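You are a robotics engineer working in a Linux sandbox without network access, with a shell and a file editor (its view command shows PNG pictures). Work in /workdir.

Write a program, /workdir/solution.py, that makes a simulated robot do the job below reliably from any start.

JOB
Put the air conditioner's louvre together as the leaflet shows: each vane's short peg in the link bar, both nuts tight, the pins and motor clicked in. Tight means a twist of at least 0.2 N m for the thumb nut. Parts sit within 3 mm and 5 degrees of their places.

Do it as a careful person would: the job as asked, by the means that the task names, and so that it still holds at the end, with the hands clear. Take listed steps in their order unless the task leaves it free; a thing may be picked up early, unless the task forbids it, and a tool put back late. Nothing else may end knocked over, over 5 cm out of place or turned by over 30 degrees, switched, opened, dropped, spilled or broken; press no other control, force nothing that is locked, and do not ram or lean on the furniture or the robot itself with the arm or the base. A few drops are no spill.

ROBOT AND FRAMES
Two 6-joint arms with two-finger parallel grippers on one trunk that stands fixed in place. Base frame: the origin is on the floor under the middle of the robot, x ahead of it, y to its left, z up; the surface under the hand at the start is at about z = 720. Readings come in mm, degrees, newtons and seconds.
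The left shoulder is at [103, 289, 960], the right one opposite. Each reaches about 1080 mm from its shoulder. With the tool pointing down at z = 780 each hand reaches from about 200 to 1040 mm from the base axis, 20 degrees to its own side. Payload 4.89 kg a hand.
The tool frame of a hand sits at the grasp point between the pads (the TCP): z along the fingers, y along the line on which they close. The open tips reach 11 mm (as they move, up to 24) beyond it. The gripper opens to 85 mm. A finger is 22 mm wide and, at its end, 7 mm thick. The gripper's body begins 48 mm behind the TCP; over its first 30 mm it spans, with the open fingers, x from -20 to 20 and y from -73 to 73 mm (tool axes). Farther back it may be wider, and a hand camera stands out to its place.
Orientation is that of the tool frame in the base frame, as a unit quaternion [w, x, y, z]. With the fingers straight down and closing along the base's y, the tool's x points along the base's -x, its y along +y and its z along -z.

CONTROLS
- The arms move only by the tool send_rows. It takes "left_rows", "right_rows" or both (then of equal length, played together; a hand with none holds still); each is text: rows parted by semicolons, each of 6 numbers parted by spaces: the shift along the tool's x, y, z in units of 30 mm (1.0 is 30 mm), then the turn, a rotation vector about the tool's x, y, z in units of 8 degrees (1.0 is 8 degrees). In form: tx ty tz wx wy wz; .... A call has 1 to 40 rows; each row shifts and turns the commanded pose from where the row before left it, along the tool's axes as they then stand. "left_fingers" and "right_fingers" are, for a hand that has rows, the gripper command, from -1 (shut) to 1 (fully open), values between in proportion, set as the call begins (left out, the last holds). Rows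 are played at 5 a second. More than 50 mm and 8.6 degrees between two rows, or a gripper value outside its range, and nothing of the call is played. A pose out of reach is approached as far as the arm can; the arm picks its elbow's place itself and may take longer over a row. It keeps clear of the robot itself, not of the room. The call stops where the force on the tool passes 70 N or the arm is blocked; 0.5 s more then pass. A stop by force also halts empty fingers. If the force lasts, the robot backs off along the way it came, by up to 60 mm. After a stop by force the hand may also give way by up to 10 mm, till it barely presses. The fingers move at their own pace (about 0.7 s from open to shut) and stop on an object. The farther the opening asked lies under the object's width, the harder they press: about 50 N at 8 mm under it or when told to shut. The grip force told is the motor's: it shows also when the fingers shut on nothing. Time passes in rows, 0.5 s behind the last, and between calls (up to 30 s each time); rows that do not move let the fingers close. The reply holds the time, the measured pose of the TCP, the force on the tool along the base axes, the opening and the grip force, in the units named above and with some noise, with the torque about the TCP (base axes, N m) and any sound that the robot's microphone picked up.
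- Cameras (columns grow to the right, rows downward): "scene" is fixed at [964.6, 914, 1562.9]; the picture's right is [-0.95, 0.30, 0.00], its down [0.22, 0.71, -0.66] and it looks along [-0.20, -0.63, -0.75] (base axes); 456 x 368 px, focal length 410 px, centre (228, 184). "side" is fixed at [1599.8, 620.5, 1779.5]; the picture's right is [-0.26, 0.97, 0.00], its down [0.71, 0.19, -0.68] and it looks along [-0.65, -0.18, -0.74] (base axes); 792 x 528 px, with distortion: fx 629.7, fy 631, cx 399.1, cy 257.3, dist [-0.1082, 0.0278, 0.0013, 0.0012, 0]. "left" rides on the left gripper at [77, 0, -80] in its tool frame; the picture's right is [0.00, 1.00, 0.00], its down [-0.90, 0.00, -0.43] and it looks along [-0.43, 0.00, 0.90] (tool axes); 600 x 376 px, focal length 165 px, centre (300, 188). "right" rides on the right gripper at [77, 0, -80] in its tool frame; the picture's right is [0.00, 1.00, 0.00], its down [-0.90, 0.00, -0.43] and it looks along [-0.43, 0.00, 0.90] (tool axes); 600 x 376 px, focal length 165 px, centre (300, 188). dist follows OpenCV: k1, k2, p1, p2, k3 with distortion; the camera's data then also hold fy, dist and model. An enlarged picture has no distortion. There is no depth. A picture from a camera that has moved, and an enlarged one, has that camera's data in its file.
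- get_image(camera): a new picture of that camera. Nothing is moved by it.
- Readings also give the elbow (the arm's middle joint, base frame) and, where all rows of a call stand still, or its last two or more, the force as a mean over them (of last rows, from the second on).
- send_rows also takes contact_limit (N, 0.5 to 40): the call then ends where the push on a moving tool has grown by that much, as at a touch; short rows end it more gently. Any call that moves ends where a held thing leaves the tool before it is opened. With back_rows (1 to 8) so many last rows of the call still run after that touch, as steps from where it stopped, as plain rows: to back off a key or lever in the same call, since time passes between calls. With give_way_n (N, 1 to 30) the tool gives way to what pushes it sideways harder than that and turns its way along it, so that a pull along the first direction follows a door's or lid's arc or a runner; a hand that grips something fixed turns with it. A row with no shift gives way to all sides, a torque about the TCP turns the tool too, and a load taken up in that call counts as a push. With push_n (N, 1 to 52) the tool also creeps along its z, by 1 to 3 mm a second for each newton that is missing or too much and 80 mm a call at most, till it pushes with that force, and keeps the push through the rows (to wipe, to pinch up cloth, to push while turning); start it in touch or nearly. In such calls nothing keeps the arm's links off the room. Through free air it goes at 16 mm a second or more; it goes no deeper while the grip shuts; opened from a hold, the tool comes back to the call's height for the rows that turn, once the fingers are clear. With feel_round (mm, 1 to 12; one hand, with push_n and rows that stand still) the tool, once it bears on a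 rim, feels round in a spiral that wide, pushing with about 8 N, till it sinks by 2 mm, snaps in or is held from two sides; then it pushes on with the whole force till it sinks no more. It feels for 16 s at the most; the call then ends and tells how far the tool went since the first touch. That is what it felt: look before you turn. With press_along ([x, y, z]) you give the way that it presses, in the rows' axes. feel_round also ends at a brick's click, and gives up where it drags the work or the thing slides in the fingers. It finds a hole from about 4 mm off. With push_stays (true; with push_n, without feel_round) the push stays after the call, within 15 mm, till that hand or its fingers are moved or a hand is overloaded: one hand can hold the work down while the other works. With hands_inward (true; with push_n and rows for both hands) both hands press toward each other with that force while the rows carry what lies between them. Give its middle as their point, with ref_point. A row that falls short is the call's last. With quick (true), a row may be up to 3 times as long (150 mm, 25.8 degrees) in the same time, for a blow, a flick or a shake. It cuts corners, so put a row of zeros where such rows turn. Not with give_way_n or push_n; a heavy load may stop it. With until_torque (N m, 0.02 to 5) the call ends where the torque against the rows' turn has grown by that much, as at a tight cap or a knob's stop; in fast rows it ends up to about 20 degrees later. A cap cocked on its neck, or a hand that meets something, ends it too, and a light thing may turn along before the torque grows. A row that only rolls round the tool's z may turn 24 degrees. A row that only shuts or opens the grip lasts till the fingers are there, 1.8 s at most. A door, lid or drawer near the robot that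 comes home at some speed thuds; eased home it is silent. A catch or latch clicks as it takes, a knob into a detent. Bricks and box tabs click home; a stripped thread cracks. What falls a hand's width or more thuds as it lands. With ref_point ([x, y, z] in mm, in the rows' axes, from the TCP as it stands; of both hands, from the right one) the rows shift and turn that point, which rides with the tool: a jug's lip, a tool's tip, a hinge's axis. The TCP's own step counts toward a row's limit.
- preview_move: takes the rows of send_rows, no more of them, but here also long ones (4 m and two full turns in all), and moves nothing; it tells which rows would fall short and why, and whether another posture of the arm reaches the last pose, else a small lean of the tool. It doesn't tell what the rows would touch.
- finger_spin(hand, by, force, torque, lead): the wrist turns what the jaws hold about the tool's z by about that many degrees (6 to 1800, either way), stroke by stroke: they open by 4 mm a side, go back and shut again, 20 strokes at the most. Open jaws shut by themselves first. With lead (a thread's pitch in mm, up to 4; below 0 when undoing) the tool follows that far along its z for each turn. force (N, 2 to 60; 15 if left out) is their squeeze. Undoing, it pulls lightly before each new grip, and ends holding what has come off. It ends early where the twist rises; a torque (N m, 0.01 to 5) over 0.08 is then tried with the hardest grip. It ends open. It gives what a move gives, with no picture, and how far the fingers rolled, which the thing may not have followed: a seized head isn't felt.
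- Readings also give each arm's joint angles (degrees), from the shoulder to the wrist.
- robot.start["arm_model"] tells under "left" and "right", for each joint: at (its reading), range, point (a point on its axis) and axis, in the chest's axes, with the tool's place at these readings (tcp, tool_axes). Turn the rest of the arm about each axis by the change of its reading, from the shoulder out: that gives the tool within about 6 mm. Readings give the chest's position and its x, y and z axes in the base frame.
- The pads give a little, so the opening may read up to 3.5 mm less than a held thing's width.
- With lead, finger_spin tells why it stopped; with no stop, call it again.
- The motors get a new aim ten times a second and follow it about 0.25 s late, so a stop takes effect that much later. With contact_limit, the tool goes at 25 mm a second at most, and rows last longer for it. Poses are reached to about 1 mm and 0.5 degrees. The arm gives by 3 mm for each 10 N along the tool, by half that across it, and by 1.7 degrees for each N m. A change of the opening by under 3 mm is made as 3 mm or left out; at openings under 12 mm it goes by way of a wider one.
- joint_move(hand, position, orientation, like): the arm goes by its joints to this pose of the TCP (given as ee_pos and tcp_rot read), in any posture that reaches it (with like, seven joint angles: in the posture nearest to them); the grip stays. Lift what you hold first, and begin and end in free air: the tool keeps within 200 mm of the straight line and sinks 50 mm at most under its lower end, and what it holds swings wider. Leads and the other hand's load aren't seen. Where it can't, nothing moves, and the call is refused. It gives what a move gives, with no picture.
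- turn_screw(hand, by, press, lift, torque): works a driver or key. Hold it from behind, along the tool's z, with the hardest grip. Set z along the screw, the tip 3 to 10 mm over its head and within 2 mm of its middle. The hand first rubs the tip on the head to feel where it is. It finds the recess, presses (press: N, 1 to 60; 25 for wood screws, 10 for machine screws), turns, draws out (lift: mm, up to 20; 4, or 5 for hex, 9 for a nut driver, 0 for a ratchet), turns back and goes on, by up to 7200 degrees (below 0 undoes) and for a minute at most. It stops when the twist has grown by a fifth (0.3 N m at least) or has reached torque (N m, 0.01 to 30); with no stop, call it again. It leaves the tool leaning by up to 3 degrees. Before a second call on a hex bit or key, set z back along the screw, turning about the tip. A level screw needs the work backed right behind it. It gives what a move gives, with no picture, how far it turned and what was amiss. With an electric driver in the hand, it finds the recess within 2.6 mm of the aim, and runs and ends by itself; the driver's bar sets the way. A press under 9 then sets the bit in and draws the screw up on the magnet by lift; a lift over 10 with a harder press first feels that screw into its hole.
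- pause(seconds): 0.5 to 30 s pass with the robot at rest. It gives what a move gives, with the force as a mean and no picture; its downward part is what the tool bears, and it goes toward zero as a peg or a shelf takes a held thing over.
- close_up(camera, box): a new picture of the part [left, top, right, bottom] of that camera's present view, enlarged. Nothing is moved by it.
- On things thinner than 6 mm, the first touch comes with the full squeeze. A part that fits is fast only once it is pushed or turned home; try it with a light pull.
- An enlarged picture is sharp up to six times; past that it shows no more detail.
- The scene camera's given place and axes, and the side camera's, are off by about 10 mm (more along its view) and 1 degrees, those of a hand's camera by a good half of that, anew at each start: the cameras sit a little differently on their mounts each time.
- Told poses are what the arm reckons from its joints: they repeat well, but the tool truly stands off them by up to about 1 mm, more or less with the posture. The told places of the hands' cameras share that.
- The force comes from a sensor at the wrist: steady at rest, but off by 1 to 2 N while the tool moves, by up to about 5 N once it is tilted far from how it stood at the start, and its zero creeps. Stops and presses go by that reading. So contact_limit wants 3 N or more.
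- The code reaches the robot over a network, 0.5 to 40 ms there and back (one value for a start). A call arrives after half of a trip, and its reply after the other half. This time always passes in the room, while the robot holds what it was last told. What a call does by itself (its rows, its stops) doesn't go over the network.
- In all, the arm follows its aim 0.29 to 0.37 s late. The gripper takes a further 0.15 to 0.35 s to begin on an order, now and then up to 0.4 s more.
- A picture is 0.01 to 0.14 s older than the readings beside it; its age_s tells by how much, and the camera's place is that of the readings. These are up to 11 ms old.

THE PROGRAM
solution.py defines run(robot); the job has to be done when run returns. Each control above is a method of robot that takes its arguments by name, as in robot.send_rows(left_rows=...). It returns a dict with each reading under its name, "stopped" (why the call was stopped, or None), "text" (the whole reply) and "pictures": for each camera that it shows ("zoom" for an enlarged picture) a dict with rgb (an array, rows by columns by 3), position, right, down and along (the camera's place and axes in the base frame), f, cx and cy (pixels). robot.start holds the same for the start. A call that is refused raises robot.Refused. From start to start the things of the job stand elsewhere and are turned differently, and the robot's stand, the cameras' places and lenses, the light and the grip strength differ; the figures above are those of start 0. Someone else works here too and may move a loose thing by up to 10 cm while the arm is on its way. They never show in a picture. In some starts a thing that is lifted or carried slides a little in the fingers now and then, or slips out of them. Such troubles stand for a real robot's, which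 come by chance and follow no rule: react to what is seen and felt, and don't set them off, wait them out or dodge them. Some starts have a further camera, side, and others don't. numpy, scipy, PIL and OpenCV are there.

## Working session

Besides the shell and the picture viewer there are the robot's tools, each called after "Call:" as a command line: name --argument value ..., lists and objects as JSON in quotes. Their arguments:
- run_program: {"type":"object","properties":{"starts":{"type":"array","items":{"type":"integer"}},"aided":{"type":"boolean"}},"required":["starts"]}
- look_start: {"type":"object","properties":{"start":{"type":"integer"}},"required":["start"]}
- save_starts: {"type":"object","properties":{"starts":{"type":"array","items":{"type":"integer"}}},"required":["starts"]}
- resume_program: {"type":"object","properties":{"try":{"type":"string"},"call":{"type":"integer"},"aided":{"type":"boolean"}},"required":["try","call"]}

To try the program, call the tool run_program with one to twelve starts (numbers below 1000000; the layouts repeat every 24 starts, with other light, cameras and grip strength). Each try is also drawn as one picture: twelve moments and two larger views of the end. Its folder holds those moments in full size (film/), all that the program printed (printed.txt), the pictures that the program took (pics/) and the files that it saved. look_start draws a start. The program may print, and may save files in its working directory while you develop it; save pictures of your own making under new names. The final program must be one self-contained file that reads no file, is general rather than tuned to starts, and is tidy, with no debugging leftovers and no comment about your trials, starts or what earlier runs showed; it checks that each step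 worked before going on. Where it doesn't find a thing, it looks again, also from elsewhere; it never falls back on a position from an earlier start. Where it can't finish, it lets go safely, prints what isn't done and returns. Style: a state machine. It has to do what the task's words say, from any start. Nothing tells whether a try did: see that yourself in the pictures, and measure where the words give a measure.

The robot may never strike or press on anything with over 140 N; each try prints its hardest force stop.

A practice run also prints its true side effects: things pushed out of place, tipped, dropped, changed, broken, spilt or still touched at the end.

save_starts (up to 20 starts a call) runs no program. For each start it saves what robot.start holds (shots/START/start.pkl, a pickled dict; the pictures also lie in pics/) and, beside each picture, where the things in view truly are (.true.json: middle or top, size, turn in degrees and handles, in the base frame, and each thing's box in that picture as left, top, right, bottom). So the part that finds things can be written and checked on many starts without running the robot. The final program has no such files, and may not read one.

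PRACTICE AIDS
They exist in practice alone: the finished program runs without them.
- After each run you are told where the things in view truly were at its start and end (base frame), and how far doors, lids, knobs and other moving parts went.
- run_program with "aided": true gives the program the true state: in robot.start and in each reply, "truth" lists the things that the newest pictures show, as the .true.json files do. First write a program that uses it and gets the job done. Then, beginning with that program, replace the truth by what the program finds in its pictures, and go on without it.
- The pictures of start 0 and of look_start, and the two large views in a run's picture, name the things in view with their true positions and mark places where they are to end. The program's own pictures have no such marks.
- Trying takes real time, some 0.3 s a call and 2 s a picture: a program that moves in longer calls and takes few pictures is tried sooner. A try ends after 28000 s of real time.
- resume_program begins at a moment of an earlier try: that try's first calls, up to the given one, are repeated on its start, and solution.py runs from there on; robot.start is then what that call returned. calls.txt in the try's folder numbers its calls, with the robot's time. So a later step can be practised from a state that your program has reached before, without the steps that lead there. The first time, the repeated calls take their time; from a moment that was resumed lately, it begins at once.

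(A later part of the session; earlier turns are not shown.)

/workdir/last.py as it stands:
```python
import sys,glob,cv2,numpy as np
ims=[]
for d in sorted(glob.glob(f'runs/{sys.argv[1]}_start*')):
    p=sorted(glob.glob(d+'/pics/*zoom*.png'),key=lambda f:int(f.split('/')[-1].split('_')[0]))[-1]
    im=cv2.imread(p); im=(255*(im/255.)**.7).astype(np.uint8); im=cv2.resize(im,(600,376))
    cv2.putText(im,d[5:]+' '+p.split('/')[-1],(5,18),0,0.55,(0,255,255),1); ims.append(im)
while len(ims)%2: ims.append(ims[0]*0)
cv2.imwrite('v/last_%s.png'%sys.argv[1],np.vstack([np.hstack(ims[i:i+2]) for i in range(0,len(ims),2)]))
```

```bash
cd /workdir && cat dev/x.py; ls runs 2>/dev/null | tail -5; ls -d */ | head -30
```

```text
def run(robot):
    c=Cell(robot); L,R=c.arms; L.asked=R.asked=32.7
    def shot(tag):
        r=R.call('close_up',camera='right',box=[150,100,450,288])
        _print(tag,'L',L.pose.p,'w%.1f'%L.width,L.read('ft_force')@L.pose.R,'R w%.1f'%R.width,R.read('ft_force')@L.pose.R)
    gs=[g for g in standard_grasps(VANE) if g.grip is GRIPS[VANE][3] and 80<angle_between(g.pose.z,-EZ)<100 and g.pose.x[2]>0 and g.pose.y[1]<0]
    L.load,L.grasp=VANE,Grasp(gs[0].grip,gs[0].pose.shifted(-7.5*gs[0].pose.z))
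    R.load,R.grasp=VANE,Grasp(GRIPS[VANE][4],L.load_pose.inverse()@R.pose)
    _print(L.grasp.tips,R.grasp.tips); shot('gripped')
    giver,taker=L,R
    if giver.grasp.width == BLADE_WIDTH and giver.width < BLADE_WIDTH - 1:
        slide_off(giver, taker)
    shot('slid')
    let_go(giver, -BACK_OFF * giver.pose.z)
    c.park(giver); shot('parked')
    look_at_load(R); _print(R.grasp.tips,angle_between(R.grasp.pose.z,-EZ))
036_start250
037_start247
038_start247
039_start247
040_start247
dev/
pics/
runs/
shots/
src/
src_old1/
start0/
v/
```

```bash
cd /workdir && cp solution.py final_v2.py && md5sum final_v2.py
```

```text
71855f57500e3f1a10c0cb55ac5889f3  final_v2.py
```

Call:
run_program --starts '[251,253,254,271]'

```text
start 251: the program ran to its end; ended at 2167 s after 860 calls; force stops 0; side effects: none; picture: runs/041_start251/film.png
truly, at the start (base frame, mm): louvre frame middle [717.0, 212.0, 805.0], turned -80.0 degrees; link bar middle [523.0, -21.0, 748.0], turned -45.0 degrees; louvre vane middle [827.0, 324.0, 733.0], turned 20.0 degrees; louvre vane middle [945.0, 427.0, 737.0], turned -175.0 degrees; louvre vane middle [987.0, 508.0, 732.0], turned 67.0 degrees; louvre vane middle [909.0, 287.0, 738.0], turned -175.0 degrees; louvre vane middle [870.0, 301.0, 733.0], turned 45.0 degrees; louvre vane middle [863.0, 488.0, 733.0], turned 60.0 degrees; louvre vane middle [788.0, 469.0, 734.0], turned -45.0 degrees; top rail middle [569.0, 25.0, 741.0], turned -45.0 degrees; thumb nut middle [352.0, 57.0, 731.0], turned 64.0 degrees; thumb nut middle [513.0, 152.0, 732.0], turned -135.0 degrees; pivot pin middle [349.0, -36.0, 733.0], turned 35.0 degrees; pivot pin middle [554.0, -100.0, 731.0], turned 20.0 degrees; pivot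 pin middle [446.0, 3.0, 731.0], turned 75.0 degrees; pivot pin middle [415.0, -92.0, 731.0], turned 45.0 degrees
truly, at the end (base frame, mm): louvre frame middle [698.0, 221.0, 805.0], turned -87.0 degrees; link bar middle [716.0, 222.0, 748.0], turned 93.0 degrees; louvre vane middle [701.0, 255.0, 797.0], turned -87.0 degrees; louvre vane middle [706.0, 154.0, 797.0], turned -87.0 degrees; louvre vane middle [708.0, 120.0, 797.0], turned -86.0 degrees; louvre vane middle [703.0, 221.0, 797.0], turned -87.0 degrees; louvre vane middle [704.0, 187.0, 797.0], turned -87.0 degrees; louvre vane middle [697.0, 323.0, 797.0], turned -88.0 degrees; louvre vane middle [699.0, 289.0, 797.0], turned -88.0 degrees; top rail middle [698.0, 222.0, 873.0], turned -87.0 degrees; thumb nut middle [691.0, 358.0, 888.0], turned -164.0 degrees; thumb nut middle [705.0, 84.0, 888.0], turned -108.0 degrees; pivot pin middle [695.0, 289.0, 874.0], turned 88.0 degrees; pivot pin middle [700.0, 188.0, 874.0], turned 105.0 degrees; pivot pin middle [693.0, 323.0, 874.0], turned -73.0 degrees; pivot pin middle [696.0, 256.0, 874.0], turned 105.0 degrees
Done: link bar (1 of 18)
Done: vane (2 of 18)
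Done: vane (3 of 18)
Done: vane (4 of 18)
Done: vane (5 of 18)
Done: vane (6 of 18)
Done: vane (7 of 18)
Done: vane (8 of 18)
Done: top rail (9 of 18)
Done: thumb nut (10 of 18)
Done: thumb nut (11 of 18)
Done: pin (12 of 18)
Done: pin (13 of 18)
Done: pin (14 of 18)
Done: pin (15 of 18)
Done: pin (16 of 18)
Done: pin (17 of 18)
Done: motor (18 of 18)
The louvre is together.

start 253: the program ran to its end; ended at 2044 s after 831 calls; force stops 0; side effects: none; picture: runs/041_start253/film.png
truly, at the start (base frame, mm): louvre frame middle [716.0, 180.0, 805.0], turned 136.0 degrees; link bar middle [467.0, -151.0, 740.0], turned -48.0 degrees; louvre vane middle [1004.0, 515.0, 733.0], turned 45.0 degrees; louvre vane middle [975.0, 335.0, 741.0], turned 112.0 degrees; louvre vane middle [930.0, 352.0, 739.0], turned 29.0 degrees; louvre vane middle [790.0, 421.0, 733.0], turned -135.0 degrees; louvre vane middle [822.0, 346.0, 729.0], turned 48.0 degrees; louvre vane middle [836.0, 463.0, 730.0], turned -88.0 degrees; louvre vane middle [908.0, 530.0, 730.0], turned 102.0 degrees; top rail middle [569.0, 25.0, 741.0], turned -45.0 degrees; thumb nut middle [343.0, 47.0, 732.0], turned 144.0 degrees; thumb nut middle [366.0, -2.0, 734.0], turned 22.0 degrees; pivot pin middle [394.0, 52.0, 731.0], turned 12.0 degrees; pivot pin middle [588.0, 80.0, 727.0], turned 11.0 degrees; pivot pin middle [349.0, -43.0, 734.0], turned -32.0 degrees; pivot pin middle [414.0, 114.0, 727.0], turned -122.0 degrees
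truly, at the end (base frame, mm): louvre frame middle [716.0, 179.0, 805.0], turned 136.0 degrees; link bar middle [705.0, 166.0, 748.0], turned 136.0 degrees; louvre vane middle [640.0, 246.0, 797.0], turned 137.0 degrees; louvre vane middle [689.0, 199.0, 797.0], turned 136.0 degrees; louvre vane middle [664.0, 223.0, 797.0], turned 137.0 degrees; louvre vane middle [786.0, 105.0, 797.0], turned 137.0 degrees; louvre vane middle [762.0, 128.0, 797.0], turned 136.0 degrees; louvre vane middle [737.0, 152.0, 797.0], turned 136.0 degrees; louvre vane middle [713.0, 176.0, 797.0], turned 135.0 degrees; top rail middle [717.0, 178.0, 873.0], turned -44.0 degrees; thumb nut middle [618.0, 274.0, 888.0], turned 139.0 degrees; thumb nut middle [815.0, 84.0, 888.0], turned 34.0 degrees; pivot pin middle [765.0, 131.0, 875.0], turned 111.0 degrees; pivot pin middle [668.0, 225.0, 874.0], turned 169.0 degrees; pivot pin middle [790.0, 107.0, 874.0], turned 152.0 degrees; pivot pin middle [643.0, 249.0, 874.0], turned 145.0 degrees
Done: link bar (1 of 18)
Done: vane (2 of 18)
Done: vane (3 of 18)
Done: vane (4 of 18)
Done: vane (5 of 18)
Done: vane (6 of 18)
Done: vane (7 of 18)
Done: vane (8 of 18)
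Done: top rail (9 of 18)
Done: thumb nut (10 of 18)
Done: thumb nut (11 of 18)
Done: pin (12 of 18)
Done: pin (13 of 18)
Done: pin (14 of 18)
Done: pin (15 of 18)
Done: pin (16 of 18)
Done: pin (17 of 18)
Done: motor (18 of 18)
The louvre is together.

start 254: the program ran to its end; ended at 2210 s after 880 calls; force stops 0; side effects: none; picture: runs/041_start254/film.png
truly, at the start (base frame, mm): louvre frame middle [694.0, 239.0, 805.0], turned -105.0 degrees; link bar middle [549.0, -52.0, 748.0], turned -48.0 degrees; louvre vane middle [1039.0, 454.0, 733.0], turned 41.0 degrees; louvre vane middle [917.0, 366.0, 730.0], turned 106.0 degrees; louvre vane middle [797.0, 360.0, 732.0], turned -138.0 degrees; louvre vane middle [873.0, 475.0, 730.0], turned -23.0 degrees; louvre vane middle [1091.0, 335.0, 733.0], turned -49.0 degrees; louvre vane middle [873.0, 311.0, 734.0], turned -139.0 degrees; louvre vane middle [988.0, 536.0, 734.0], turned 42.0 degrees; top rail middle [569.0, 25.0, 741.0], turned -45.0 degrees; thumb nut middle [442.0, 56.0, 734.0], turned -70.0 degrees; thumb nut middle [445.0, -22.0, 734.0], turned 127.0 degrees; pivot pin middle [402.0, -48.0, 731.0], turned 80.0 degrees; pivot pin middle [506.0, -81.0, 741.0], turned -45.0 degrees; pivot pin middle [347.0, 56.0, 727.0], turned 50.0 degrees; pivot pin middle [408.0, 121.0, 727.0], turned -92.0 degrees
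truly, at the end (base frame, mm): louvre frame middle [694.0, 238.0, 805.0], turned -105.0 degrees; link bar middle [712.0, 234.0, 748.0], turned 75.0 degrees; louvre vane middle [681.0, 172.0, 797.0], turned -106.0 degrees; louvre vane middle [699.0, 237.0, 797.0], turned -105.0 degrees; louvre vane middle [716.0, 303.0, 797.0], turned -107.0 degrees; louvre vane middle [707.0, 270.0, 797.0], turned -107.0 degrees; louvre vane middle [672.0, 139.0, 797.0], turned -105.0 degrees; louvre vane middle [725.0, 336.0, 797.0], turned -106.0 degrees; louvre vane middle [689.0, 204.0, 797.0], turned -106.0 degrees; top rail middle [694.0, 239.0, 873.0], turned 75.0 degrees; thumb nut middle [730.0, 371.0, 888.0], turned -57.0 degrees; thumb nut middle [658.0, 106.0, 888.0], turned -155.0 degrees; pivot pin middle [721.0, 337.0, 874.0], turned -93.0 degrees; pivot pin middle [685.0, 206.0, 874.0], turned -115.0 degrees; pivot pin middle [667.0, 140.0, 874.0], turned -91.0 degrees; pivot pin middle [712.0, 305.0, 874.0], turned -105.0 degrees
Done: link bar (1 of 18)
Done: vane (2 of 18)
Done: vane (3 of 18)
Done: vane (4 of 18)
Setback: the vane did not come up
Done: vane (5 of 18)
Done: vane (6 of 18)
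Done: vane (7 of 18)
Setback: the vane is not in the left hand as it should be
Setback: the left arm did not arrive: stopped in row 1 (left hand): the held thing left the tool; the commanded pose is now the measured one
Done: vane (8 of 18)
Done: top rail (9 of 18)
Done: thumb nut (10 of 18)
Done: thumb nut (11 of 18)
Done: pin (12 of 18)
Done: pin (13 of 18)
Setback: the pin did not come up
Done: pin (14 of 18)
Done: pin (15 of 18)
Done: pin (16 of 18)
Done: pin (17 of 18)
Done: motor (18 of 18)
The louvre is together.

start 271: the program ran to its end; ended at 2122 s after 825 calls; force stops 0; side effects: none; picture: runs/041_start271/film.png
truly, at the start (base frame, mm): louvre frame middle [783.0, 204.0, 805.0], turned 109.0 degrees; link bar middle [525.0, -15.0, 748.0], turned -46.0 degrees; louvre vane middle [1011.0, 542.0, 733.0], turned -135.0 degrees; louvre vane middle [991.0, 387.0, 734.0], turned 19.0 degrees; louvre vane middle [857.0, 422.0, 738.0], turned 32.0 degrees; louvre vane middle [808.0, 432.0, 733.0], turned -135.0 degrees; louvre vane middle [875.0, 361.0, 730.0], turned -148.0 degrees; louvre vane middle [940.0, 572.0, 733.0], turned 45.0 degrees; louvre vane middle [1082.0, 444.0, 733.0], turned 45.0 degrees; top rail middle [572.0, 30.0, 741.0], turned -46.0 degrees; thumb nut middle [331.0, -5.0, 734.0], turned -93.0 degrees; thumb nut middle [359.0, -75.0, 730.0], turned -128.0 degrees; pivot pin middle [378.0, -25.0, 731.0], turned 77.0 degrees; pivot pin middle [553.0, -87.0, 731.0], turned 69.0 degrees; pivot pin middle [414.0, -46.0, 731.0], turned -89.0 degrees; pivot pin middle [417.0, 116.0, 733.0], turned 122.0 degrees
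truly, at the end (base frame, mm): louvre frame middle [784.0, 204.0, 805.0], turned 109.0 degrees; link bar middle [767.0, 198.0, 748.0], turned 109.0 degrees; louvre vane middle [747.0, 299.0, 797.0], turned 110.0 degrees; louvre vane middle [758.0, 267.0, 797.0], turned 110.0 degrees; louvre vane middle [813.0, 106.0, 797.0], turned 108.0 degrees; louvre vane middle [802.0, 138.0, 797.0], turned 108.0 degrees; louvre vane middle [769.0, 235.0, 797.0], turned 110.0 degrees; louvre vane middle [791.0, 170.0, 797.0], turned 109.0 degrees; louvre vane middle [780.0, 202.0, 797.0], turned 109.0 degrees; top rail middle [785.0, 203.0, 873.0], turned -71.0 degrees; thumb nut middle [740.0, 334.0, 888.0], turned -167.0 degrees; thumb nut middle [828.0, 75.0, 888.0], turned -78.0 degrees; pivot pin middle [807.0, 139.0, 874.0], turned 96.0 degrees; pivot pin middle [752.0, 300.0, 874.0], turned 121.0 degrees; pivot pin middle [763.0, 268.0, 874.0], turned 101.0 degrees; pivot pin middle [796.0, 171.0, 874.0], turned 31.0 degrees
Done: link bar (1 of 18)
Done: vane (2 of 18)
Done: vane (3 of 18)
Done: vane (4 of 18)
Done: vane (5 of 18)
Done: vane (6 of 18)
Done: vane (7 of 18)
Done: vane (8 of 18)
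Done: top rail (9 of 18)
Done: thumb nut (10 of 18)
Done: thumb nut (11 of 18)
Done: pin (12 of 18)
Done: pin (13 of 18)
Done: pin (14 of 18)
Done: pin (15 of 18)
Done: pin (16 of 18)
Done: pin (17 of 18)
Setback: the motor did not come up
Done: motor (18 of 18)
The louvre is together.
```

```bash
cd /workdir && md5sum solution.py final_v2.py && ls runs | tail -6 && python3 last.py 041 && ls -la v/last_041.png
```

```text
71855f57500e3f1a10c0cb55ac5889f3  solution.py
71855f57500e3f1a10c0cb55ac5889f3  final_v2.py
039_start247
040_start247
041_start251
041_start253
041_start254
041_start271
-rw-r--r-- 1 agent agent 1302044 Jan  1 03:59 v/last_041.png
```

View /workdir/v/last_041.png

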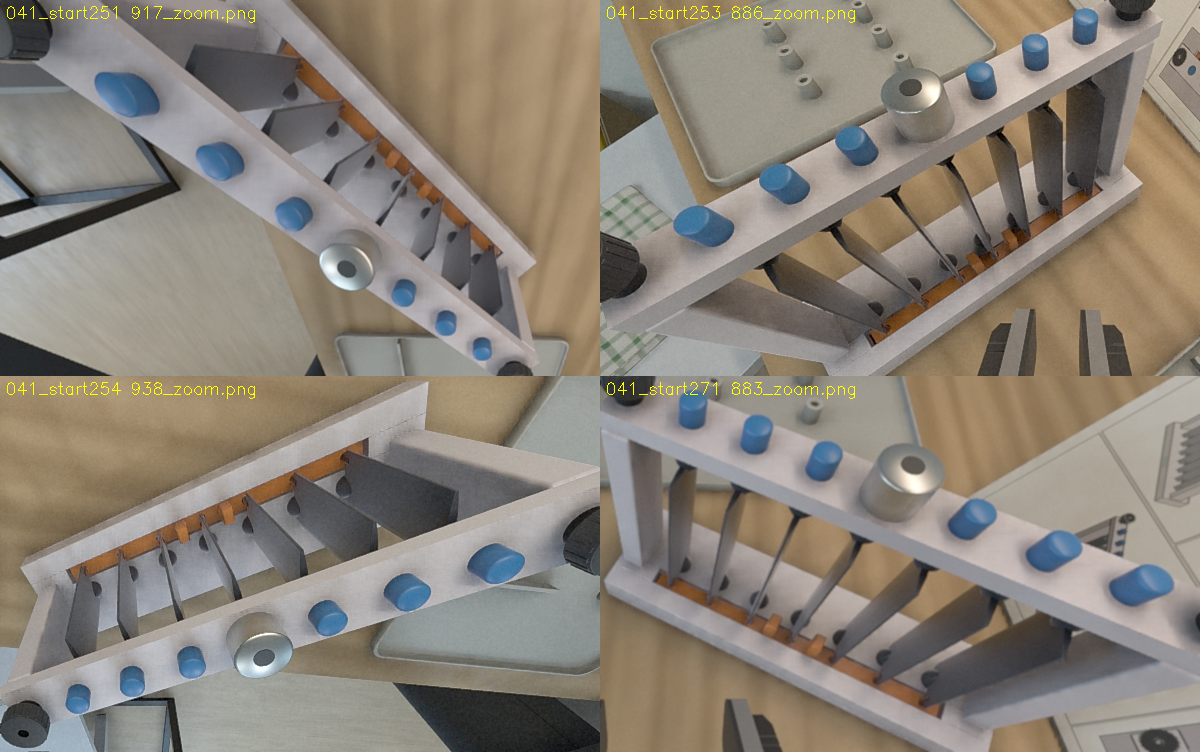

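Call:
run_program --starts '[255,256,257,259]'

```text
start 255: the program ran to its end; ended at 2196 s after 871 calls; force stops 0; side effects: none; picture: runs/042_start255/film.png
truly, at the start (base frame, mm): louvre frame middle [745.0, 212.0, 805.0], turned 142.0 degrees; link bar middle [536.0, 4.0, 748.0], turned -37.0 degrees; louvre vane middle [915.0, 336.0, 733.0], turned -139.0 degrees; louvre vane middle [931.0, 379.0, 737.0], turned 17.0 degrees; louvre vane middle [1059.0, 489.0, 733.0], turned 33.0 degrees; louvre vane middle [831.0, 468.0, 737.0], turned -36.0 degrees; louvre vane middle [926.0, 543.0, 733.0], turned -132.0 degrees; louvre vane middle [898.0, 278.0, 726.0], turned -147.0 degrees; louvre vane middle [819.0, 453.0, 733.0], turned 144.0 degrees; top rail middle [575.0, 56.0, 741.0], turned -37.0 degrees; thumb nut middle [460.0, -17.0, 734.0], turned 113.0 degrees; thumb nut middle [423.0, -139.0, 730.0], turned -119.0 degrees; pivot pin middle [385.0, -76.0, 727.0], turned -45.0 degrees; pivot pin middle [491.0, -114.0, 731.0], turned 57.0 degrees; pivot pin middle [566.0, -60.0, 731.0], turned 46.0 degrees; pivot pin middle [331.0, -34.0, 727.0], turned -97.0 degrees
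truly, at the end (base frame, mm): louvre frame middle [745.0, 211.0, 805.0], turned 142.0 degrees; link bar middle [734.0, 196.0, 748.0], turned 142.0 degrees; louvre vane middle [742.0, 207.0, 797.0], turned 142.0 degrees; louvre vane middle [715.0, 228.0, 797.0], turned 142.0 degrees; louvre vane middle [662.0, 270.0, 797.0], turned 143.0 degrees; louvre vane middle [822.0, 144.0, 797.0], turned 142.0 degrees; louvre vane middle [689.0, 249.0, 797.0], turned 143.0 degrees; louvre vane middle [796.0, 165.0, 797.0], turned 144.0 degrees; louvre vane middle [769.0, 186.0, 797.0], turned 142.0 degrees; top rail middle [746.0, 210.0, 873.0], turned -38.0 degrees; thumb nut middle [637.0, 296.0, 888.0], turned 97.0 degrees; thumb nut middle [853.0, 126.0, 888.0], turned -160.0 degrees; pivot pin middle [692.0, 252.0, 874.0], turned -1.0 degrees; pivot pin middle [799.0, 169.0, 874.0], turned 144.0 degrees; pivot pin middle [772.0, 190.0, 874.0], turned 125.0 degrees; pivot pin middle [665.0, 273.0, 874.0], turned 63.0 degrees
Done: link bar (1 of 18)
Done: vane (2 of 18)
Done: vane (3 of 18)
Done: vane (4 of 18)
Done: vane (5 of 18)
Done: vane (6 of 18)
Done: vane (7 of 18)
Done: vane (8 of 18)
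Done: top rail (9 of 18)
Done: thumb nut (10 of 18)
Done: thumb nut (11 of 18)
Done: pin (12 of 18)
Done: pin (13 of 18)
Done: pin (14 of 18)
Done: pin (15 of 18)
Setback: the fingers did not get hold of the pin
Done: pin (16 of 18)
Done: pin (17 of 18)
Done: motor (18 of 18)
The louvre is together.

start 256: the program ran to its end; ended at 2090 s after 822 calls; force stops 0; side effects: none; picture: runs/042_start256/film.png
truly, at the start (base frame, mm): louvre frame middle [734.0, 179.0, 805.0], turned 57.0 degrees; link bar middle [523.0, -21.0, 748.0], turned -45.0 degrees; louvre vane middle [868.0, 353.0, 732.0], turned -146.0 degrees; louvre vane middle [865.0, 503.0, 731.0], turned 130.0 degrees; louvre vane middle [1043.0, 401.0, 733.0], turned 46.0 degrees; louvre vane middle [961.0, 527.0, 732.0], turned 39.0 degrees; louvre vane middle [796.0, 397.0, 734.0], turned -132.0 degrees; louvre vane middle [866.0, 371.0, 742.0], turned -146.0 degrees; louvre vane middle [1072.0, 453.0, 734.0], turned 48.0 degrees; top rail middle [569.0, 25.0, 741.0], turned -45.0 degrees; thumb nut middle [305.0, 24.0, 730.0], turned 178.0 degrees; thumb nut middle [421.0, 4.0, 734.0], turned -87.0 degrees; pivot pin middle [460.0, -106.0, 731.0], turned -41.0 degrees; pivot pin middle [362.0, 42.0, 734.0], turned -72.0 degrees; pivot pin middle [478.0, -147.0, 731.0], turned -37.0 degrees; pivot pin middle [418.0, -54.0, 731.0], turned -158.0 degrees
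truly, at the end (base frame, mm): louvre frame middle [731.0, 180.0, 805.0], turned 58.0 degrees; link bar middle [717.0, 189.0, 748.0], turned 58.0 degrees; louvre vane middle [727.0, 182.0, 797.0], turned 58.0 degrees; louvre vane middle [709.0, 153.0, 797.0], turned 57.0 degrees; louvre vane middle [763.0, 239.0, 797.0], turned 59.0 degrees; louvre vane middle [745.0, 211.0, 797.0], turned 57.0 degrees; louvre vane middle [673.0, 95.0, 797.0], turned 58.0 degrees; louvre vane middle [691.0, 124.0, 797.0], turned 57.0 degrees; louvre vane middle [781.0, 268.0, 797.0], turned 59.0 degrees; top rail middle [731.0, 179.0, 873.0], turned 58.0 degrees; thumb nut middle [659.0, 63.0, 888.0], turned -94.0 degrees; thumb nut middle [804.0, 296.0, 888.0], turned 174.0 degrees; pivot pin middle [677.0, 92.0, 874.0], turned -133.0 degrees; pivot pin middle [749.0, 208.0, 874.0], turned -87.0 degrees; pivot pin middle [713.0, 150.0, 874.0], turned -133.0 degrees; pivot pin middle [695.0, 121.0, 875.0], turned -50.0 degrees
Done: link bar (1 of 18)
Done: vane (2 of 18)
Done: vane (3 of 18)
Done: vane (4 of 18)
Done: vane (5 of 18)
Done: vane (6 of 18)
Done: vane (7 of 18)
Done: vane (8 of 18)
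Done: top rail (9 of 18)
Done: thumb nut (10 of 18)
Done: thumb nut (11 of 18)
Done: pin (12 of 18)
Setback: the fingers did not get down to the pin
Done: pin (13 of 18)
Done: pin (14 of 18)
Done: pin (15 of 18)
Done: pin (16 of 18)
Done: pin (17 of 18)
Done: motor (18 of 18)
The louvre is together.

start 257: the program ran to its end; ended at 2000 s after 816 calls; force stops 0; side effects: none; picture: runs/042_start257/film.png
truly, at the start (base frame, mm): louvre frame middle [722.0, 177.0, 805.0], turned -51.0 degrees; link bar middle [504.0, -21.0, 748.0], turned -46.0 degrees; louvre vane middle [1075.0, 319.0, 733.0], turned -38.0 degrees; louvre vane middle [894.0, 497.0, 730.0], turned 176.0 degrees; louvre vane middle [1018.0, 539.0, 733.0], turned -128.0 degrees; louvre vane middle [1039.0, 476.0, 733.0], turned 52.0 degrees; louvre vane middle [860.0, 391.0, 736.0], turned -144.0 degrees; louvre vane middle [896.0, 334.0, 733.0], turned -126.0 degrees; louvre vane middle [793.0, 455.0, 734.0], turned 143.0 degrees; top rail middle [569.0, 25.0, 741.0], turned -45.0 degrees; thumb nut middle [332.0, 36.0, 732.0], turned -168.0 degrees; thumb nut middle [406.0, 110.0, 732.0], turned 65.0 degrees; pivot pin middle [381.0, -54.0, 731.0], turned 55.0 degrees; pivot pin middle [619.0, 37.0, 733.0], turned 24.0 degrees; pivot pin middle [648.0, 9.0, 733.0], turned 53.0 degrees; pivot pin middle [389.0, 54.0, 731.0], turned 131.0 degrees
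truly, at the end (base frame, mm): louvre frame middle [721.0, 178.0, 805.0], turned -50.0 degrees; link bar middle [735.0, 191.0, 748.0], turned 130.0 degrees; louvre vane middle [790.0, 103.0, 797.0], turned -50.0 degrees; louvre vane middle [681.0, 233.0, 797.0], turned -50.0 degrees; louvre vane middle [768.0, 129.0, 797.0], turned -50.0 degrees; louvre vane middle [747.0, 155.0, 797.0], turned -50.0 degrees; louvre vane middle [659.0, 260.0, 797.0], turned -49.0 degrees; louvre vane middle [725.0, 181.0, 797.0], turned -48.0 degrees; louvre vane middle [703.0, 207.0, 797.0], turned -48.0 degrees; top rail middle [722.0, 178.0, 873.0], turned -50.0 degrees; thumb nut middle [809.0, 73.0, 888.0], turned -175.0 degrees; thumb nut middle [633.0, 283.0, 888.0], turned 6.0 degrees; pivot pin middle [678.0, 230.0, 874.0], turned 123.0 degrees; pivot pin middle [765.0, 125.0, 875.0], turned 116.0 degrees; pivot pin middle [787.0, 99.0, 874.0], turned 138.0 degrees; pivot pin middle [700.0, 204.0, 874.0], turned 139.0 degrees
Done: link bar (1 of 18)
Done: vane (2 of 18)
Done: vane (3 of 18)
Done: vane (4 of 18)
Setback: the vane is not seen in the left hand
Setback: the vane is not seen in the left hand
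Setback: the fingers did not get hold of the vane
Done: vane (5 of 18)
Done: vane (6 of 18)
Done: vane (7 of 18)
Done: vane (8 of 18)
Done: top rail (9 of 18)
Done: thumb nut (10 of 18)
Done: thumb nut (11 of 18)
Done: pin (12 of 18)
Done: pin (13 of 18)
Done: pin (14 of 18)
Done: pin (15 of 18)
Done: pin (16 of 18)
Done: pin (17 of 18)
Done: motor (18 of 18)
The louvre is together.

start 259: the program ran to its end; ended at 2564 s after 1103 calls; force stops 0; side effects: none; picture: runs/042_start259/film.png
truly, at the start (base frame, mm): louvre frame middle [677.0, 229.0, 805.0], turned -49.0 degrees; link bar middle [536.0, 38.0, 748.0], turned 136.0 degrees; louvre vane middle [728.0, 510.0, 724.0], turned -45.0 degrees; louvre vane middle [951.0, 348.0, 733.0], turned 45.0 degrees; louvre vane middle [957.0, 642.0, 734.0], turned 45.0 degrees; louvre vane middle [1016.0, 528.0, 730.0], turned 17.0 degrees; louvre vane middle [1093.0, 513.0, 734.0], turned 45.0 degrees; louvre vane middle [851.0, 532.0, 730.0], turned 177.0 degrees; louvre vane middle [1065.0, 388.0, 733.0], turned -45.0 degrees; top rail middle [569.0, 77.0, 741.0], turned -45.0 degrees; thumb nut middle [377.0, 93.0, 734.0], turned -146.0 degrees; thumb nut middle [419.0, 52.0, 734.0], turned 116.0 degrees; pivot pin middle [451.0, -49.0, 731.0], turned 127.0 degrees; pivot pin middle [319.0, 25.0, 733.0], turned -130.0 degrees; pivot pin middle [423.0, -51.0, 731.0], turned 23.0 degrees; pivot pin middle [362.0, -2.0, 734.0], turned 6.0 degrees
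truly, at the end (base frame, mm): louvre frame middle [678.0, 229.0, 805.0], turned -49.0 degrees; link bar middle [692.0, 241.0, 748.0], turned -49.0 degrees; louvre vane middle [727.0, 180.0, 797.0], turned -48.0 degrees; louvre vane middle [637.0, 283.0, 797.0], turned -48.0 degrees; louvre vane middle [659.0, 257.0, 797.0], turned -47.0 degrees; louvre vane middle [704.0, 206.0, 797.0], turned -48.0 degrees; louvre vane middle [749.0, 155.0, 797.0], turned -49.0 degrees; louvre vane middle [614.0, 308.0, 797.0], turned -47.0 degrees; louvre vane middle [681.0, 232.0, 797.0], turned -47.0 degrees; top rail middle [678.0, 229.0, 873.0], turned -49.0 degrees; thumb nut middle [768.0, 125.0, 888.0], turned -115.0 degrees; thumb nut middle [588.0, 332.0, 888.0], turned 1.0 degrees; pivot pin middle [723.0, 177.0, 874.0], turned 121.0 degrees; pivot pin middle [633.0, 280.0, 874.0], turned 120.0 degrees; pivot pin middle [745.0, 152.0, 874.0], turned 166.0 degrees; pivot pin middle [611.0, 305.0, 874.0], turned 130.0 degrees
Done: link bar (1 of 18)
Done: vane (2 of 18)
Done: vane (3 of 18)
Done: vane (4 of 18)
Done: vane (5 of 18)
Done: vane (6 of 18)
Setback: the vane did not go in
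Setback: the vane did not go in
Setback: the vane did not go in
Done: vane (7 of 18)
Done: vane (8 of 18)
Done: top rail (9 of 18)
Done: thumb nut (10 of 18)
Done: thumb nut (11 of 18)
Done: pin (12 of 18)
Setback: the pin did not come up
Done: pin (13 of 18)
Done: pin (14 of 18)
Done: pin (15 of 18)
Done: pin (16 of 18)
Done: pin (17 of 18)
Done: motor (18 of 18)
The louvre is together.
```

```bash
cd /workdir && md5sum solution.py final_v2.py && python3 last.py 042
```

```text
71855f57500e3f1a10c0cb55ac5889f3  solution.py
71855f57500e3f1a10c0cb55ac5889f3  final_v2.py
```

View /workdir/v/last_042.png

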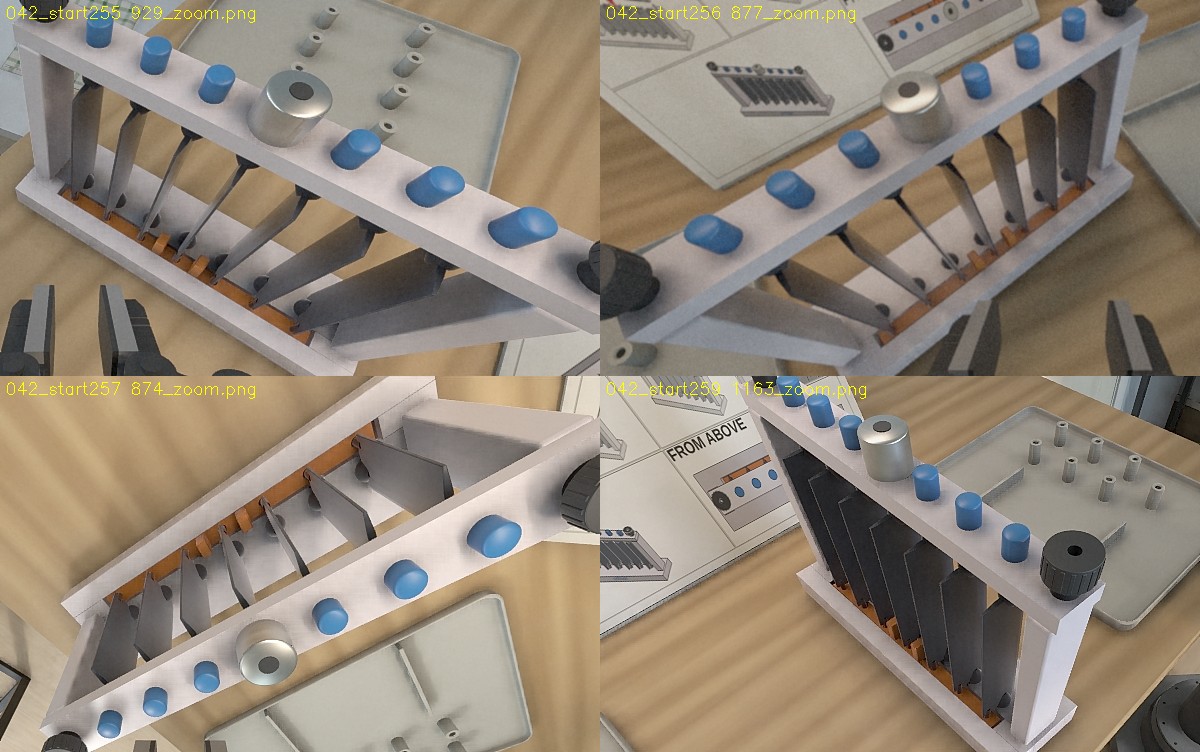

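Call:
run_program --starts '[260,261]'

```text
start 260: the program ran to its end; ended at 2233 s after 905 calls; force stops 0; side effects: none; picture: runs/043_start260/film.png
truly, at the start (base frame, mm): louvre frame middle [723.0, 179.0, 805.0], turned -166.0 degrees; link bar middle [523.0, -21.0, 748.0], turned -45.0 degrees; louvre vane middle [904.0, 545.0, 733.0], turned 135.0 degrees; louvre vane middle [783.0, 463.0, 734.0], turned 134.0 degrees; louvre vane middle [891.0, 331.0, 733.0], turned -135.0 degrees; louvre vane middle [1012.0, 446.0, 734.0], turned -62.0 degrees; louvre vane middle [1006.0, 544.0, 733.0], turned -135.0 degrees; louvre vane middle [867.0, 450.0, 730.0], turned -38.0 degrees; louvre vane middle [1018.0, 342.0, 730.0], turned 143.0 degrees; top rail middle [569.0, 25.0, 741.0], turned -45.0 degrees; thumb nut middle [547.0, -99.0, 734.0], turned 115.0 degrees; thumb nut middle [436.0, 149.0, 730.0], turned -4.0 degrees; pivot pin middle [330.0, 42.0, 727.0], turned 83.0 degrees; pivot pin middle [389.0, 99.0, 727.0], turned -155.0 degrees; pivot pin middle [460.0, -15.0, 731.0], turned 106.0 degrees; pivot pin middle [459.0, -140.0, 731.0], turned 38.0 degrees
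truly, at the end (base frame, mm): louvre frame middle [723.0, 178.0, 805.0], turned -165.0 degrees; link bar middle [728.0, 161.0, 748.0], turned -166.0 degrees; louvre vane middle [724.0, 174.0, 797.0], turned -164.0 degrees; louvre vane middle [789.0, 191.0, 797.0], turned -164.0 degrees; louvre vane middle [757.0, 183.0, 797.0], turned -164.0 degrees; louvre vane middle [691.0, 165.0, 797.0], turned -164.0 degrees; louvre vane middle [625.0, 148.0, 797.0], turned -164.0 degrees; louvre vane middle [823.0, 200.0, 797.0], turned -165.0 degrees; louvre vane middle [658.0, 157.0, 797.0], turned -165.0 degrees; top rail middle [723.0, 178.0, 873.0], turned 15.0 degrees; thumb nut middle [590.0, 144.0, 888.0], turned -130.0 degrees; thumb nut middle [855.0, 213.0, 888.0], turned 38.0 degrees; pivot pin middle [788.0, 195.0, 874.0], turned 115.0 degrees; pivot pin middle [756.0, 187.0, 875.0], turned -162.0 degrees; pivot pin middle [690.0, 169.0, 875.0], turned -173.0 degrees; pivot pin middle [624.0, 152.0, 874.0], turned 169.0 degrees
Done: link bar (1 of 18)
Done: vane (2 of 18)
Setback: the fingers did not get hold of the vane
Done: vane (3 of 18)
Done: vane (4 of 18)
Done: vane (5 of 18)
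Done: vane (6 of 18)
Setback: the right arm does not reach
Done: vane (7 of 18)
Done: vane (8 of 18)
Setback: the top rail does not sit right
Setback: the top rail does not sit right
Done: top rail (9 of 18)
Done: thumb nut (10 of 18)
Done: thumb nut (11 of 18)
Done: pin (12 of 18)
Done: pin (13 of 18)
Done: pin (14 of 18)
Done: pin (15 of 18)
Done: pin (16 of 18)
Done: pin (17 of 18)
Done: motor (18 of 18)
The louvre is together.

start 261: the program ran to its end; ended at 2202 s after 873 calls; force stops 0; side effects: none; picture: runs/043_start261/film.png
truly, at the start (base frame, mm): louvre frame middle [735.0, 198.0, 805.0], turned 106.0 degrees; link bar middle [523.0, -21.0, 748.0], turned -45.0 degrees; louvre vane middle [810.0, 412.0, 733.0], turned -135.0 degrees; louvre vane middle [968.0, 554.0, 734.0], turned 45.0 degrees; louvre vane middle [1027.0, 523.0, 733.0], turned -135.0 degrees; louvre vane middle [904.0, 306.0, 734.0], turned -135.0 degrees; louvre vane middle [1082.0, 442.0, 733.0], turned 40.0 degrees; louvre vane middle [853.0, 510.0, 733.0], turned 135.0 degrees; louvre vane middle [1091.0, 333.0, 734.0], turned -45.0 degrees; top rail middle [569.0, 25.0, 741.0], turned -45.0 degrees; thumb nut middle [414.0, -131.0, 732.0], turned -41.0 degrees; thumb nut middle [525.0, 141.0, 732.0], turned 84.0 degrees; pivot pin middle [484.0, -130.0, 731.0], turned -6.0 degrees; pivot pin middle [461.0, -19.0, 731.0], turned 53.0 degrees; pivot pin middle [545.0, -120.0, 741.0], turned -45.0 degrees; pivot pin middle [363.0, 43.0, 734.0], turned -45.0 degrees
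truly, at the end (base frame, mm): louvre frame middle [735.0, 197.0, 805.0], turned 106.0 degrees; link bar middle [718.0, 192.0, 748.0], turned 106.0 degrees; louvre vane middle [759.0, 98.0, 797.0], turned 104.0 degrees; louvre vane middle [731.0, 196.0, 797.0], turned 105.0 degrees; louvre vane middle [722.0, 229.0, 797.0], turned 106.0 degrees; louvre vane middle [740.0, 163.0, 797.0], turned 106.0 degrees; louvre vane middle [703.0, 294.0, 797.0], turned 105.0 degrees; louvre vane middle [750.0, 131.0, 797.0], turned 104.0 degrees; louvre vane middle [712.0, 261.0, 797.0], turned 107.0 degrees; top rail middle [735.0, 197.0, 873.0], turned -74.0 degrees; thumb nut middle [773.0, 66.0, 888.0], turned -3.0 degrees; thumb nut middle [698.0, 329.0, 888.0], turned 138.0 degrees; pivot pin middle [707.0, 295.0, 874.0], turned 103.0 degrees; pivot pin middle [744.0, 164.0, 874.0], turned 97.0 degrees; pivot pin middle [716.0, 262.0, 874.0], turned 79.0 degrees; pivot pin middle [726.0, 229.0, 874.0], turned 95.0 degrees
Done: link bar (1 of 18)
Done: vane (2 of 18)
Done: vane (3 of 18)
Done: vane (4 of 18)
Setback: the vane is not seen in the left hand
Setback: the vane is not seen in the left hand
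Setback: the vane is not seen in the left hand
Done: vane (5 of 18)
Done: vane (6 of 18)
Done: vane (7 of 18)
Done: vane (8 of 18)
Done: top rail (9 of 18)
Done: thumb nut (10 of 18)
Done: thumb nut (11 of 18)
Done: pin (12 of 18)
Done: pin (13 of 18)
Done: pin (14 of 18)
Done: pin (15 of 18)
Done: pin (16 of 18)
Setback: the pin is no longer where it was seen
Done: pin (17 of 18)
Done: motor (18 of 18)
The louvre is together.
```

```bash
cd /workdir && md5sum solution.py final_v2.py && python3 last.py 043; grep -nE "open\(|pickle|truth|imwrite|np\.load|np\.save" solution.py | head; awk 'length>120' solution.py | wc -l; for r in 041 042 043; do for d in runs/${r}_*; do echo "$d setbacks=$(grep -c Setback $d/printed.txt) thud=$(grep -ci thud $d/calls.txt) left_tool=$(grep -ci 'left the tool' $d/calls.txt)"; done; done; ls runs/043_start260; head -5 runs/043_start260/calls.txt | cut -c1-300; grep -n "spin" runs/043_start260/calls.txt | cut -c1-300
```

```text
71855f57500e3f1a10c0cb55ac5889f3  solution.py
71855f57500e3f1a10c0cb55ac5889f3  final_v2.py
0
runs/041_start251 setbacks=0 thud=0 left_tool=0
runs/041_start253 setbacks=0 thud=0 left_tool=0
runs/041_start254 setbacks=4 thud=0 left_tool=0
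runs/041_start271 setbacks=1 thud=0 left_tool=0
runs/042_start255 setbacks=1 thud=0 left_tool=0
runs/042_start256 setbacks=1 thud=0 left_tool=0
runs/042_start257 setbacks=3 thud=0 left_tool=0
runs/042_start259 setbacks=4 thud=0 left_tool=0
runs/043_start260 setbacks=4 thud=0 left_tool=0
runs/043_start261 setbacks=4 thud=0 left_tool=0
calls.txt
film
film.png
pics
printed.txt
solution.py
1 1.4 s send_rows
2 1.4 s close_up
3 1.4 s close_up
4 3.3 s send_rows
5 3.3 s close_up
458:458 1016.2 s finger_spin
459:459 1086.3 s finger_spin
460:460 1126.0 s finger_spin
503:503 1281.2 s finger_spin
504:504 1344.7 s finger_spin
505:505 1380.6 s finger_spin
```

View /workdir/v/last_043.png

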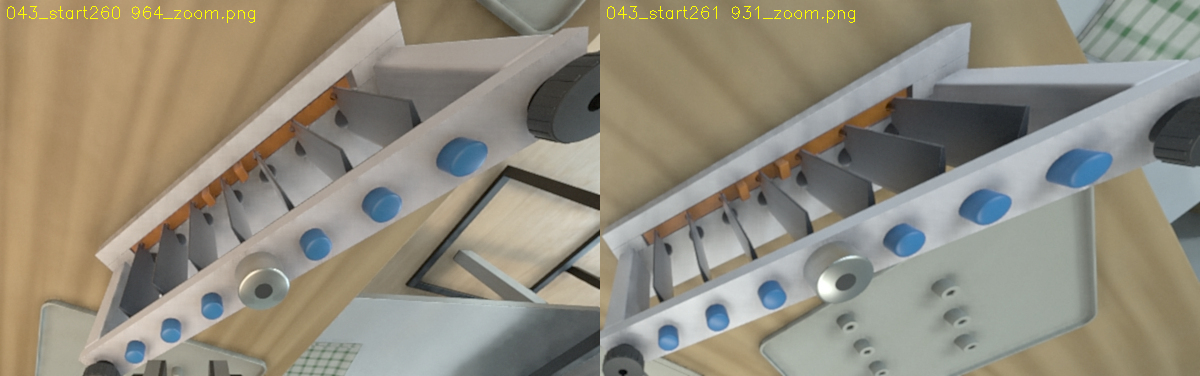

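```bash
cd /workdir && grep -n "finger_spin" -B14 -A22 solution.py | cut -c1-130; grep -nE "^[A-Z_]*(TIGHT|TORQUE|TWIST)[A-Z_]* *=" solution.py; for d in runs/04[123]_*; do cmp -s $d/solution.py solution.py && echo -n "same "; done; echo
```

```text
2286-    arm.grip(arm.width + 8)
2287-    arm.arrive(arm.pose.shifted((NUT_GRIP_HEIGHT - height) * EZ))
2288-    return twist > TIGHT and height > 2
2289-
2290-
2291-def tighten(cell, place, offset):
2292-    """Spins down the nut that sits at that offset from its place, then turns it on till the wrist feels it tight."""
2293-    width = GRIPS[NUT][0].width
2294-    arm, pose = over_place(cell, place, offset.p[2] + NUT_GRIP_HEIGHT + fingertip(width))
2295-    pose = pose.shifted(cell.frame.pose.R @ (offset.p * [1, 1, 0]))
2296-    cell.travel(arm, pose.shifted(30 * EZ), width + 10)
2297-    if arm.feel_toward(pose, 3) > 3:
2298-        raise Setback("the fingers did not get down to the thumb nut")
2299-    for _ in range(4):
2300:        if arm.call("finger_spin", hand=arm.name, by=1080, lead=1.0, torque=SNUG, force=15)["stopped"]:
2301-            break
2302-    arm.unwind()
2303-    is_tight = any(twist_tight(arm, cell.frame.pose @ place) for _ in range(4))
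2304-    arm.shift(45 * EZ, 10)
2305-    if not is_tight:
2306-        raise Setback("the thumb nut did not come tight")
2307-
2308-
2309-def press_home(cell, kind, place, offset):
2310-    """Presses with the shut fingertips on the head of the pin or motor that sits at that offset from its place."""
2311-    arm, pose = over_place(cell, place, offset.p[2] + GRIPS[kind][0].high + fingertip(0))
2312-    cell.travel(arm, pose.shifted(15 * EZ), 0)
2313-    arm.feel_toward(pose.shifted(-3 * EZ), 2)
2314-    arm.feel_toward(pose.shifted(-18 * EZ), 1, 40)      # slowly, since the hand springs on as the part snaps in
2315-    for force in (25, 40, 51):
2316-        arm.press(force, 6 * STILL)
2317-    arm.shift(10 * EZ, 5)
2318-    arm.shift(20 * EZ, width=40)
2319-
2320-
2321-def straighten(cell, place):
2322-    """Swings the vane at that place straight, by shutting the fingers on its blade where that should be."""
same same same same same same same same same same 
```

```bash
cd /workdir && grep -nE "\bTIGHT\b" solution.py; sed -n 2266,2288p solution.py
```

```text
2197:SNUG, TIGHT = 0.06, 0.32        # N m
2284:        if twist > TIGHT or height < 5 or not arm.is_holding:
2288:    return twist > TIGHT and height > 2


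def over_place(cell, place, height):
    """An arm, and the pose of its tool straight over a place in the frame with the fingers closing across the frame."""
    poses = [cell.frame.pose @ pointing_down(place.p + height * EZ, facing) for facing in (0, 180)]
    options = [(arm.pose.gap_to(pose), arm, pose) for arm in cell.arms for pose in poses if arm.reaches(pose, 30 * EZ)]
    if not options:
        raise Setback("no hand reaches over the frame")
    return min(options, key=lambda option: sum(option[0]))[1:]


def twist_tight(arm, seat):
    """Grips the nut and turns it on; gives whether it resisted enough before the fingers had slid down to the rail."""
    zero, twist = arm.read("wrist_torque")[2], 0.0
    arm.grip(GRIPS[NUT][0].width - HARD_SQUEEZE)
    for _ in range(8):
        arm.press(HOLD_DOWN, 3 * STILL + rolls((0.5, 8 if twist > 2 * SNUG else 14)))
        twist, height = arm.read("wrist_torque")[2] - zero, seat.local(arm.pose.p)[2] - fingertip(arm.width)
        if twist > TIGHT or height < 5 or not arm.is_holding:
            break
    arm.grip(arm.width + 8)
    arm.arrive(arm.pose.shifted((NUT_GRIP_HEIGHT - height) * EZ))
    return twist > TIGHT and height > 2
```

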